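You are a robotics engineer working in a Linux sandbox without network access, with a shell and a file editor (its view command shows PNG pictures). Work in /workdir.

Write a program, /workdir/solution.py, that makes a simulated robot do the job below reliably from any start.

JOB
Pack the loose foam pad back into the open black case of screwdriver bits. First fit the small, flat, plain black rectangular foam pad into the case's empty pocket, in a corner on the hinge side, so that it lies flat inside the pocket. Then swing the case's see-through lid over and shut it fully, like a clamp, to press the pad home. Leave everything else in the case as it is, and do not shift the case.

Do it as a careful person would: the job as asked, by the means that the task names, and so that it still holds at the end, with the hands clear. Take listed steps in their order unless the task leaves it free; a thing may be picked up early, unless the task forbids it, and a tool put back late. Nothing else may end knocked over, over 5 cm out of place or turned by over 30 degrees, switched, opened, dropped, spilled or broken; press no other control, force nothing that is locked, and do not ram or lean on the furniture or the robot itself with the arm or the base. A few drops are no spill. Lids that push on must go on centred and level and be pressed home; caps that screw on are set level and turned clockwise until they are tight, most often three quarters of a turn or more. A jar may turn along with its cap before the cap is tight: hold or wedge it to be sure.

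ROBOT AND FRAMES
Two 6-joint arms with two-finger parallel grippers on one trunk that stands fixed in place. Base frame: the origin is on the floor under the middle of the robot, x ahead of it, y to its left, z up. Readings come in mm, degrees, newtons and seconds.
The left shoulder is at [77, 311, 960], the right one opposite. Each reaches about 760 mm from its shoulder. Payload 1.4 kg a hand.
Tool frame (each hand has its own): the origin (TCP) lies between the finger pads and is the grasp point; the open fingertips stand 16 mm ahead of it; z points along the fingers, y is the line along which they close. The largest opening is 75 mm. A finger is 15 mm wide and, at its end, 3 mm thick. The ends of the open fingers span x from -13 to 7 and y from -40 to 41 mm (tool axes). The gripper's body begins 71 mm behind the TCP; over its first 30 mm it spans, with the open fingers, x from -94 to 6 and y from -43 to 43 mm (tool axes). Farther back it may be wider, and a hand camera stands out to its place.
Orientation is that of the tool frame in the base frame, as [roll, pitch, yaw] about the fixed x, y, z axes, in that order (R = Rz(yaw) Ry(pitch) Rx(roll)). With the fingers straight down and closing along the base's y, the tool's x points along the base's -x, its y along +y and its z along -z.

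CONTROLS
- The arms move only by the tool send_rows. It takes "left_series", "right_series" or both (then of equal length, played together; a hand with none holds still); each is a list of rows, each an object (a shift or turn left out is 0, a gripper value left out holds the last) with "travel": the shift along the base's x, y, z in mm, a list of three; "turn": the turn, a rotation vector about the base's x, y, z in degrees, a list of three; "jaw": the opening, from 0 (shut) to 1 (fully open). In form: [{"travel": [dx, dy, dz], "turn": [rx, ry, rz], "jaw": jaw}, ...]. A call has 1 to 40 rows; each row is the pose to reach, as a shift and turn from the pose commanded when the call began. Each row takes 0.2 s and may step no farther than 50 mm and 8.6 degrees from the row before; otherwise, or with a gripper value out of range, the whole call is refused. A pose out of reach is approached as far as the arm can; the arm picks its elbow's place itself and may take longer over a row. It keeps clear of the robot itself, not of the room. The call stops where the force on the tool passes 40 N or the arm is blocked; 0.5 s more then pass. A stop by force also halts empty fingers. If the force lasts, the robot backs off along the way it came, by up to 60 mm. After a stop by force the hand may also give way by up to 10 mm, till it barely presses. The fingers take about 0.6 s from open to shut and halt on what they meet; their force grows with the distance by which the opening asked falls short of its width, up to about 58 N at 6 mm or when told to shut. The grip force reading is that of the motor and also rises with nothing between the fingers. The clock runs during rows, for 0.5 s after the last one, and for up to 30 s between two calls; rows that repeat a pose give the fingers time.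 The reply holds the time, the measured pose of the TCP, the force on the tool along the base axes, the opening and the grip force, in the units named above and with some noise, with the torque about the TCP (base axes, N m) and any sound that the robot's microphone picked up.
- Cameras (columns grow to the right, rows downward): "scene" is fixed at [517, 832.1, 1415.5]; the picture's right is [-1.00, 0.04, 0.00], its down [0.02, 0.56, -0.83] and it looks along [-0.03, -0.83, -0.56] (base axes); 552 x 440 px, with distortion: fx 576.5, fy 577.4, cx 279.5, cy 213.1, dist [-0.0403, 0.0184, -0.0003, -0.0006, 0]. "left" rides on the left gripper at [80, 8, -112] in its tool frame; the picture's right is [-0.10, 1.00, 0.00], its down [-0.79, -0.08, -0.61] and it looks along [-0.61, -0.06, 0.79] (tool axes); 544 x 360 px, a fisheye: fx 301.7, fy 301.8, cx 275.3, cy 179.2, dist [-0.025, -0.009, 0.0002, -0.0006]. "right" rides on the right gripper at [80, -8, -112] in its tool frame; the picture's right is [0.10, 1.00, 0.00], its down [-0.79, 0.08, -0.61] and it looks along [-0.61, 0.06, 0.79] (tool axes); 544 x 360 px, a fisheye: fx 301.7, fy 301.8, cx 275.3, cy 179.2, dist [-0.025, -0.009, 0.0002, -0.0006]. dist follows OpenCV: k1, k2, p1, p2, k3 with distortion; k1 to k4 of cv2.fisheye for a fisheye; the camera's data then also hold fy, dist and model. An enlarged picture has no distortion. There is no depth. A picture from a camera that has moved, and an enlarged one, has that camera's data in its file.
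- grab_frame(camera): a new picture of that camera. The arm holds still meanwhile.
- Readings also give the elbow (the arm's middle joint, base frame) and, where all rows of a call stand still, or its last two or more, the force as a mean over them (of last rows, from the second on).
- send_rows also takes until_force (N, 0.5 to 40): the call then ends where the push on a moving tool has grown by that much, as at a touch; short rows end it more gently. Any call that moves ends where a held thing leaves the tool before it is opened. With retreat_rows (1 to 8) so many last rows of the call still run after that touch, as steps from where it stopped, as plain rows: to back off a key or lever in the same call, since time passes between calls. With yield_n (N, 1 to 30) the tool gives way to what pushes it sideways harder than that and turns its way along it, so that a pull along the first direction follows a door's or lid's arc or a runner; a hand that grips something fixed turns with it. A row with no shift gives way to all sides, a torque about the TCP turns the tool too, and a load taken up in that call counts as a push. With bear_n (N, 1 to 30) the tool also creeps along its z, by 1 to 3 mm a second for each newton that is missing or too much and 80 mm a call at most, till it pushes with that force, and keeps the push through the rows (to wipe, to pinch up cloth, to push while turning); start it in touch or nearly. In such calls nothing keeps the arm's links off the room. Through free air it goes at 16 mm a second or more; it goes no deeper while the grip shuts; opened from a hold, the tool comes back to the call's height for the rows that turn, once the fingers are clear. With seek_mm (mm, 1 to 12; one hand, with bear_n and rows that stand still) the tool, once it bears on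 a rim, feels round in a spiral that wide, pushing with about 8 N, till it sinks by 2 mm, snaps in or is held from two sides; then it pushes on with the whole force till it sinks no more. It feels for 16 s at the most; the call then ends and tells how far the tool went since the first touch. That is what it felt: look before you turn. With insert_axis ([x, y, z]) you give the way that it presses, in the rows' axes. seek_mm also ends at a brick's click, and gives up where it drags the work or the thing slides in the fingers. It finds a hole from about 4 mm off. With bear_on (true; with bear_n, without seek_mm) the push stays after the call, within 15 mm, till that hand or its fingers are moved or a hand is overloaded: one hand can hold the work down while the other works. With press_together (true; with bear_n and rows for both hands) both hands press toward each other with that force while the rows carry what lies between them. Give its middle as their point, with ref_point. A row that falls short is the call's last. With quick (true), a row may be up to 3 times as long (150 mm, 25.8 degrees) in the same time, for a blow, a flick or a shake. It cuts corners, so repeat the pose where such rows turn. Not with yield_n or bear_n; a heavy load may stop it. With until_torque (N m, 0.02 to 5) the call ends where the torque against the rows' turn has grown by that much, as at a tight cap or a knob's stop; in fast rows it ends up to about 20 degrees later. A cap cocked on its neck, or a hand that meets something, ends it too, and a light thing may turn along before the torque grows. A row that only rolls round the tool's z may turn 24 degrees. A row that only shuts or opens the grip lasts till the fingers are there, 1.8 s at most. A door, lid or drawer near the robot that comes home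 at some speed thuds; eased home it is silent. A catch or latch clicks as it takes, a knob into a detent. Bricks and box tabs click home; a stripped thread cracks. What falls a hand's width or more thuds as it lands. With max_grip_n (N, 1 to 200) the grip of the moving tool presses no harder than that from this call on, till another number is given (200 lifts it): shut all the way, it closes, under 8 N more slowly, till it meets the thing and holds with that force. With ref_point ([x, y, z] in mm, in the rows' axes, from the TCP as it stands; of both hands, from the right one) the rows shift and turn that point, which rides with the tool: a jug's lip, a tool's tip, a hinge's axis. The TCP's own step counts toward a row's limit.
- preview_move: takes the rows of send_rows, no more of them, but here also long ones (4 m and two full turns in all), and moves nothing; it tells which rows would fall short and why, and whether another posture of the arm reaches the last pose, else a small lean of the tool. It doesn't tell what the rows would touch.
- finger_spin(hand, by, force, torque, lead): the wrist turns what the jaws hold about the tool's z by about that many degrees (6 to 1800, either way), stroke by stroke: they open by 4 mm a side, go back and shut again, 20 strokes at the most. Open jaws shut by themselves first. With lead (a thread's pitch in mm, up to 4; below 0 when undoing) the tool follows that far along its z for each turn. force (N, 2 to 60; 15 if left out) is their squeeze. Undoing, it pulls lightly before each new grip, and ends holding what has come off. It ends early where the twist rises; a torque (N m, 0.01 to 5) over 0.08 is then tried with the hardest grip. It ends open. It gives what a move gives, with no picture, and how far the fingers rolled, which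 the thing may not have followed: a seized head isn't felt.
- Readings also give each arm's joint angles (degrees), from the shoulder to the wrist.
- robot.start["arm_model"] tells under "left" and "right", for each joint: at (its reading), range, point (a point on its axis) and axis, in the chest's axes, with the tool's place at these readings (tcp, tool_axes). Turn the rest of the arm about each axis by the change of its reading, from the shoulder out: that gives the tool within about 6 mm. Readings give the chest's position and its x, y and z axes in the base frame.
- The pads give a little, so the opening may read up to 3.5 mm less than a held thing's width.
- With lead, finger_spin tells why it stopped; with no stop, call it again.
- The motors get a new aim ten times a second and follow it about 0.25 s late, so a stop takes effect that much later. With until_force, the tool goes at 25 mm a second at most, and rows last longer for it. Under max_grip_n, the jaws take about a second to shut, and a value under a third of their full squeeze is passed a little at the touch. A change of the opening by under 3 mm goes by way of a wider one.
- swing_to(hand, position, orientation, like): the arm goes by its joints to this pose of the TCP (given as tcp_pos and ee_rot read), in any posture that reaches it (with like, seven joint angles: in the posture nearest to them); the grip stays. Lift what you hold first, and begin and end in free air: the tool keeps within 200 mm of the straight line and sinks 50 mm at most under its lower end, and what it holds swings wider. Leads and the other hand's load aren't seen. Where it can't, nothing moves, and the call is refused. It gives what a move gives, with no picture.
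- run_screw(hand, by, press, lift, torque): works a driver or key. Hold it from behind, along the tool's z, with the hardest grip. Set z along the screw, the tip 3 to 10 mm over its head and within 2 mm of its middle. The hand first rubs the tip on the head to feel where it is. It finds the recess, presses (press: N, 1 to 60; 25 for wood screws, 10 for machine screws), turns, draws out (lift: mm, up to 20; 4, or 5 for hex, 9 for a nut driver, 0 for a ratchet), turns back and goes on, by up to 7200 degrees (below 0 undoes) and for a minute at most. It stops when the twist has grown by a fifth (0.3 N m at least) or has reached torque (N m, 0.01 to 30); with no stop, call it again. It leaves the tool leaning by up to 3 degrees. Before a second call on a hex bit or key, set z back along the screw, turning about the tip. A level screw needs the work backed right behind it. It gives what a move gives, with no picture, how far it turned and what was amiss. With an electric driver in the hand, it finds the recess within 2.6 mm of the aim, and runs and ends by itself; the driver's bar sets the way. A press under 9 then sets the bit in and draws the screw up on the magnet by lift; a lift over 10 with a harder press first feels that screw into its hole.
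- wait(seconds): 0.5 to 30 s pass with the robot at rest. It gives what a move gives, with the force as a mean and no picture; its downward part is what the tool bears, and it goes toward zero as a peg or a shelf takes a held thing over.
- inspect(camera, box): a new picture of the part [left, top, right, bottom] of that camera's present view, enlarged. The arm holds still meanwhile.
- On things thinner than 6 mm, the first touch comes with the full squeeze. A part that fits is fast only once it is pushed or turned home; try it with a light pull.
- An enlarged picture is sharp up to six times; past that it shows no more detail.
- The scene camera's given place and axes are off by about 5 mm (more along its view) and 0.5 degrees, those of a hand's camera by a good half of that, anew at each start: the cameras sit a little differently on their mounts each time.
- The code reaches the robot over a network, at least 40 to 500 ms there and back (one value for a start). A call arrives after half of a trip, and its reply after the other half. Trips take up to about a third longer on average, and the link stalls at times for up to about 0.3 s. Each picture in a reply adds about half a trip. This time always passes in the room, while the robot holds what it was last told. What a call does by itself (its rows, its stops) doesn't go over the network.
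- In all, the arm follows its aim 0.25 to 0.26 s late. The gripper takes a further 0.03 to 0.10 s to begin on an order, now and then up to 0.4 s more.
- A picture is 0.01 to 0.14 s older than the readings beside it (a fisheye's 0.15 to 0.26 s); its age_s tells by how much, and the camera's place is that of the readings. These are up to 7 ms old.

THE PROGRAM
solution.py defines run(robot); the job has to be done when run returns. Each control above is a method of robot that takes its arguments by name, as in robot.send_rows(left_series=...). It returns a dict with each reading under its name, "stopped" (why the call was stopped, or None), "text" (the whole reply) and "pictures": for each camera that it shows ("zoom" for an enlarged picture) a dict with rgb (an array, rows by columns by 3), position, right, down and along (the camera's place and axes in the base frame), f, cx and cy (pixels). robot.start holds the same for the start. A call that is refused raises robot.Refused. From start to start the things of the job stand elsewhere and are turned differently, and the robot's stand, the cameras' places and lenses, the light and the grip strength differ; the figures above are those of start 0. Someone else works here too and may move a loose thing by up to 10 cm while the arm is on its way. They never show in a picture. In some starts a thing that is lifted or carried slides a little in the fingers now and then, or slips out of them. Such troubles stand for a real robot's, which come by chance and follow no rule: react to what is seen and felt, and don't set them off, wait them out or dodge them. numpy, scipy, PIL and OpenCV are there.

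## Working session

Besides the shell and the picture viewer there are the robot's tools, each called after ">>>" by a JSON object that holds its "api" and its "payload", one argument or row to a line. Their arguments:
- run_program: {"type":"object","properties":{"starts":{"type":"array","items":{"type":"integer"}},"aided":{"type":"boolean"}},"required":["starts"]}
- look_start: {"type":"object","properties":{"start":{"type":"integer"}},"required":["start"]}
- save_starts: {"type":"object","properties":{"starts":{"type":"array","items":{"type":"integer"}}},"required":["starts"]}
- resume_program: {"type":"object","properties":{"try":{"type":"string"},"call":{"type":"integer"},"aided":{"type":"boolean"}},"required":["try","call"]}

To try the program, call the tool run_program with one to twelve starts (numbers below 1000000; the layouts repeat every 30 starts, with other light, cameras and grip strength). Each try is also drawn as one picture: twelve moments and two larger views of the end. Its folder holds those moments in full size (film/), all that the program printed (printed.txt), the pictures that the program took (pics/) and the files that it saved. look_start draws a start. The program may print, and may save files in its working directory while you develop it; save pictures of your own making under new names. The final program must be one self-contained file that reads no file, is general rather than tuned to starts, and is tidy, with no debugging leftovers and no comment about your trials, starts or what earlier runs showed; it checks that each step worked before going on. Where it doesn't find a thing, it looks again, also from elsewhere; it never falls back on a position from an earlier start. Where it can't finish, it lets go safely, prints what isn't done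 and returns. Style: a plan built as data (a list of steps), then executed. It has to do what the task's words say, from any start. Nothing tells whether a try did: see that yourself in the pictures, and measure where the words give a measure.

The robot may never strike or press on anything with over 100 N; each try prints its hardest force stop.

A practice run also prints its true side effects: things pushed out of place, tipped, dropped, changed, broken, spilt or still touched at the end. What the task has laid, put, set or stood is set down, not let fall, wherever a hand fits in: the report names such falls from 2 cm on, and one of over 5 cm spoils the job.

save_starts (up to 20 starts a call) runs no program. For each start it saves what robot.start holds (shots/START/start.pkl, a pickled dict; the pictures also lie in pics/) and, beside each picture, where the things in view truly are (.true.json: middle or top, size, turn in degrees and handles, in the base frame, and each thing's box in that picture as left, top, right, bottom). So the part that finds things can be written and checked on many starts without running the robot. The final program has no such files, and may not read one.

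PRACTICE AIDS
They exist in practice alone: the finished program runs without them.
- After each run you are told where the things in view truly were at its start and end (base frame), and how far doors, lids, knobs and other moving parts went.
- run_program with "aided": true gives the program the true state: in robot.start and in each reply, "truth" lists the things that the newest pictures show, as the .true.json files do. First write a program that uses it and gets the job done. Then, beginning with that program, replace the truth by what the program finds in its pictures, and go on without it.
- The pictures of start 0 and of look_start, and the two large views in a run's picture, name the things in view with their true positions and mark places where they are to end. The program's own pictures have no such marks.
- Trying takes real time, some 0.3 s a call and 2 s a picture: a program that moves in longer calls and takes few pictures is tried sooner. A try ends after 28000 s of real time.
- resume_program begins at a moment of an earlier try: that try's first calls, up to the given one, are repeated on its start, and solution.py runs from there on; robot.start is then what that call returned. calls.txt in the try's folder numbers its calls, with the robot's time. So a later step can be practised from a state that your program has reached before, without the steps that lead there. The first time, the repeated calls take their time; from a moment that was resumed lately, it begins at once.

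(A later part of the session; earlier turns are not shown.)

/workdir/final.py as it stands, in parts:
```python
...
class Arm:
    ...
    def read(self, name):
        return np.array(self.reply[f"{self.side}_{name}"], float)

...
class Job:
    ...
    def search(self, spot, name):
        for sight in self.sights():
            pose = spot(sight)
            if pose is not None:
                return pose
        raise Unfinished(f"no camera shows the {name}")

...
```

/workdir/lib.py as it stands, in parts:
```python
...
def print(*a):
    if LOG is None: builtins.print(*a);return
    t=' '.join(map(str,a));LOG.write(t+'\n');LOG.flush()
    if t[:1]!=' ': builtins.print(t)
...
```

```bash
cd /workdir; cp final.py solution.py; awk '/== grip the pad/{f=1} /== lower/{f=0} f' runs/060_start114/log.txt | grep -vE "label|travel|==" | sed 's/bias.*//' | cut -c1-110 | head -50; python - <<'E'
import glob,re,numpy as np
H=[];miss=0
for f in glob.glob('runs/0[3-6]*/log.txt'):
    T=open(f).read()
    for seg in T.split('== grip the pad')[1:]:
        seg=seg.split('==')[0]
        m=re.search(r'grip along \S+ height (\S+)',seg)
        if m: H.append(float(m.group(1)))
        miss+='do not hold' in seg
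print(len(H),'first grips; misses',miss,np.percentile(H,[0,5,25,50,75,95,100]))
E
```

```text
  fingers pos [386.2   87.81 764.89] rot [-177.24    0.05] hd -146.4 share 1.00
    lead off [-0.01 -0.04  0.01 -0.01 -0.13 -0.11] 
  track pad pos [388.4   89.66 734.14] rot [0.43 1.81] hd 33.3 share 0.96
    settle [ 1.07 -1.93  0.99  0.15 -0.16 -0.03]
    settle [-0.83 -1.43  0.49 -0.12  0.26 -0.23]
  track pad pos [389.01  90.17 734.22] rot [-0.1  -0.22] hd 33.2 share 0.97
    lead off [ 0.08  0.22 -0.72  0.73  0.07  0.1 ] 
grip the pad: the fingers do not hold the pad
    lead off [-0.    0.06 -0.24  0.27 -0.03  0.01] 
  spot case pos [ 489.37 -100.03  703.97] rot [-0.58 -0.29] hd -0.5 share 0.80
  spot pad pos [394.89 101.04 729.2 ] rot [-0.59 -0.75] hd 36.6 share 0.93
    grip right 20 True
    lead off [-0.01 -0.02  0.02  0.1   0.03  0.09] 
  fingers pos [361.9   77.23 797.22] rot [-177.16    0.06] hd -143.2 share 0.99
  spot pad pos [391.93  91.84 731.06] rot [ 0.18 -1.59] hd 33.3 share 1.00
  fingers pos [388.66  89.31 765.74] rot [177.34   0.  ] hd -146.9 share 1.00
    lead off [ 0.02 -0.11 -0.25  0.13 -0.07 -0.1 ] 
  track pad pos [388.41  89.96 734.08] rot [0.29 2.16] hd 33.2 share 0.98
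    settle [ 0.78 -0.61  0.2  -0.12  0.    0.2 ]
  track pad pos [388.8   90.   733.59] rot [-0.13 -0.34] hd 33.2 share 0.97
    lead off [ 0.06 -0.01 -0.18  0.18 -0.01 -0.04] 
  track pad pos [388.12  90.1  734.74] rot [-0.5 -0.4] hd 33.5 share 0.96
    grip along 0.4 height 4.6 cant 1.4 gap 30.4 force 6.4
  track pad pos [443.23 -28.76 765.49] rot [-0.07 -1.25] hd -0.7 share 1.00
    grip along 3.6 height 7.1 cant 2.6 gap 30.4 force 7.6
  spot case pos [492.21 -90.   723.63] rot [-0.42 -1.73] hd -4.1 share 0.78
    case [494.14 -85.96 721.48] skew [0.34 1.33 3.65]
197 first grips; misses 2 [-1.5   2.66  3.7   4.5   5.1   6.1   7.9 ]
```

```bash
cd /workdir; cmp solution.py runs/059_start119/solution.py && echo "identical to the tested file"; grep -nE "^(import|from) " solution.py; grep -n "print(" solution.py
```

```text
identical to the tested file
7:from collections import namedtuple
9:import cv2
10:import numpy as np
11:from scipy.ndimage import map_coordinates
12:from scipy.spatial.transform import Rotation
396:def footprint(corners, eye, cell, size):
417:        body, *hidden = (footprint(c @ turn(z=heading).T, eye, cell, size) for c in [corners] + covers)
1404:        print(f"{aim}: {trouble}")
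1424:            print("Not done:", "; ".join(aims[index:-1] or aims[-1:]))
```

View /workdir/runs/059_start119/film.png

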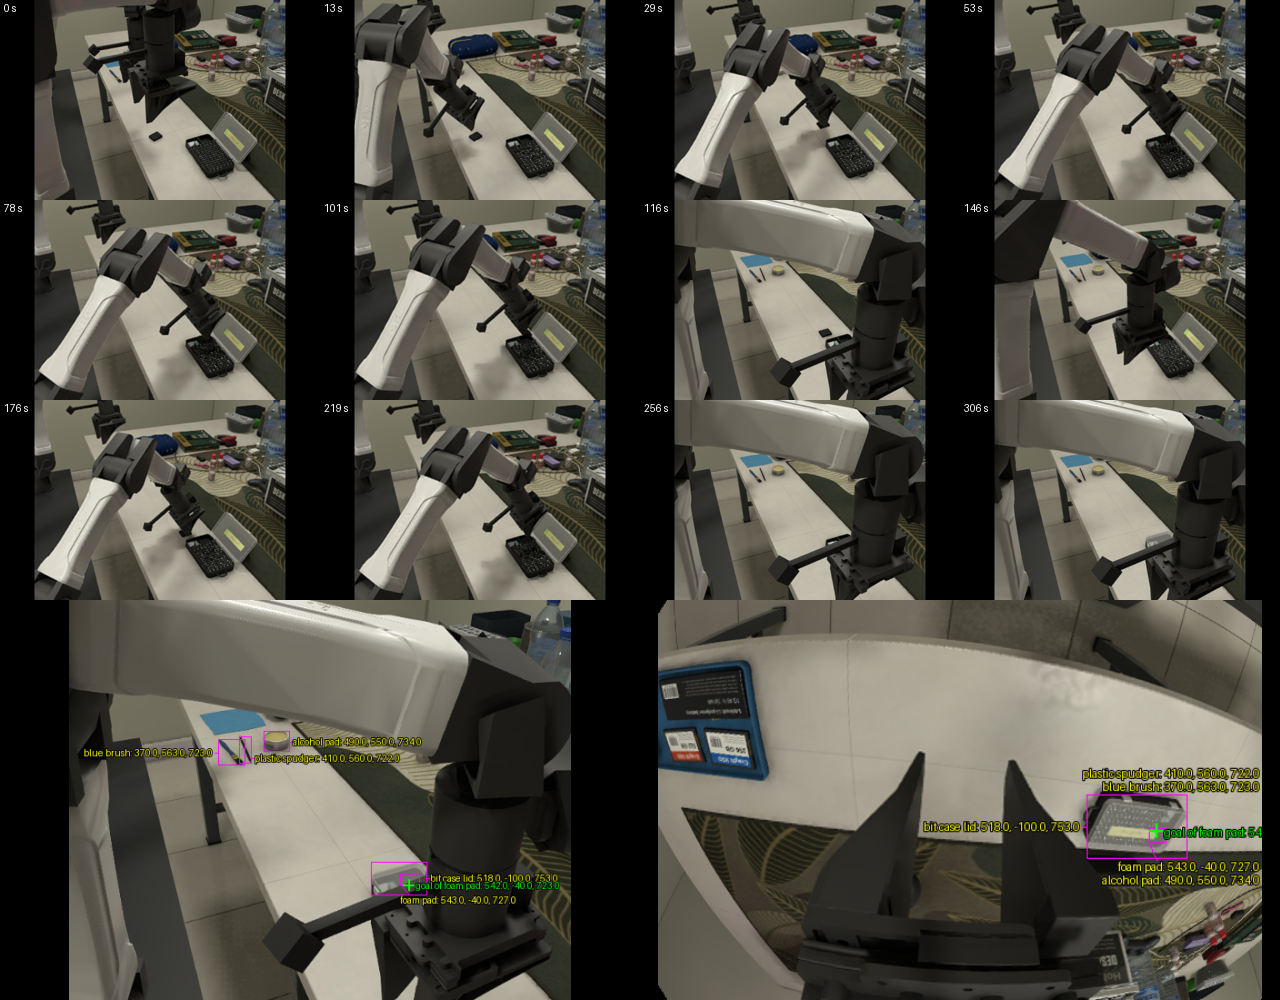

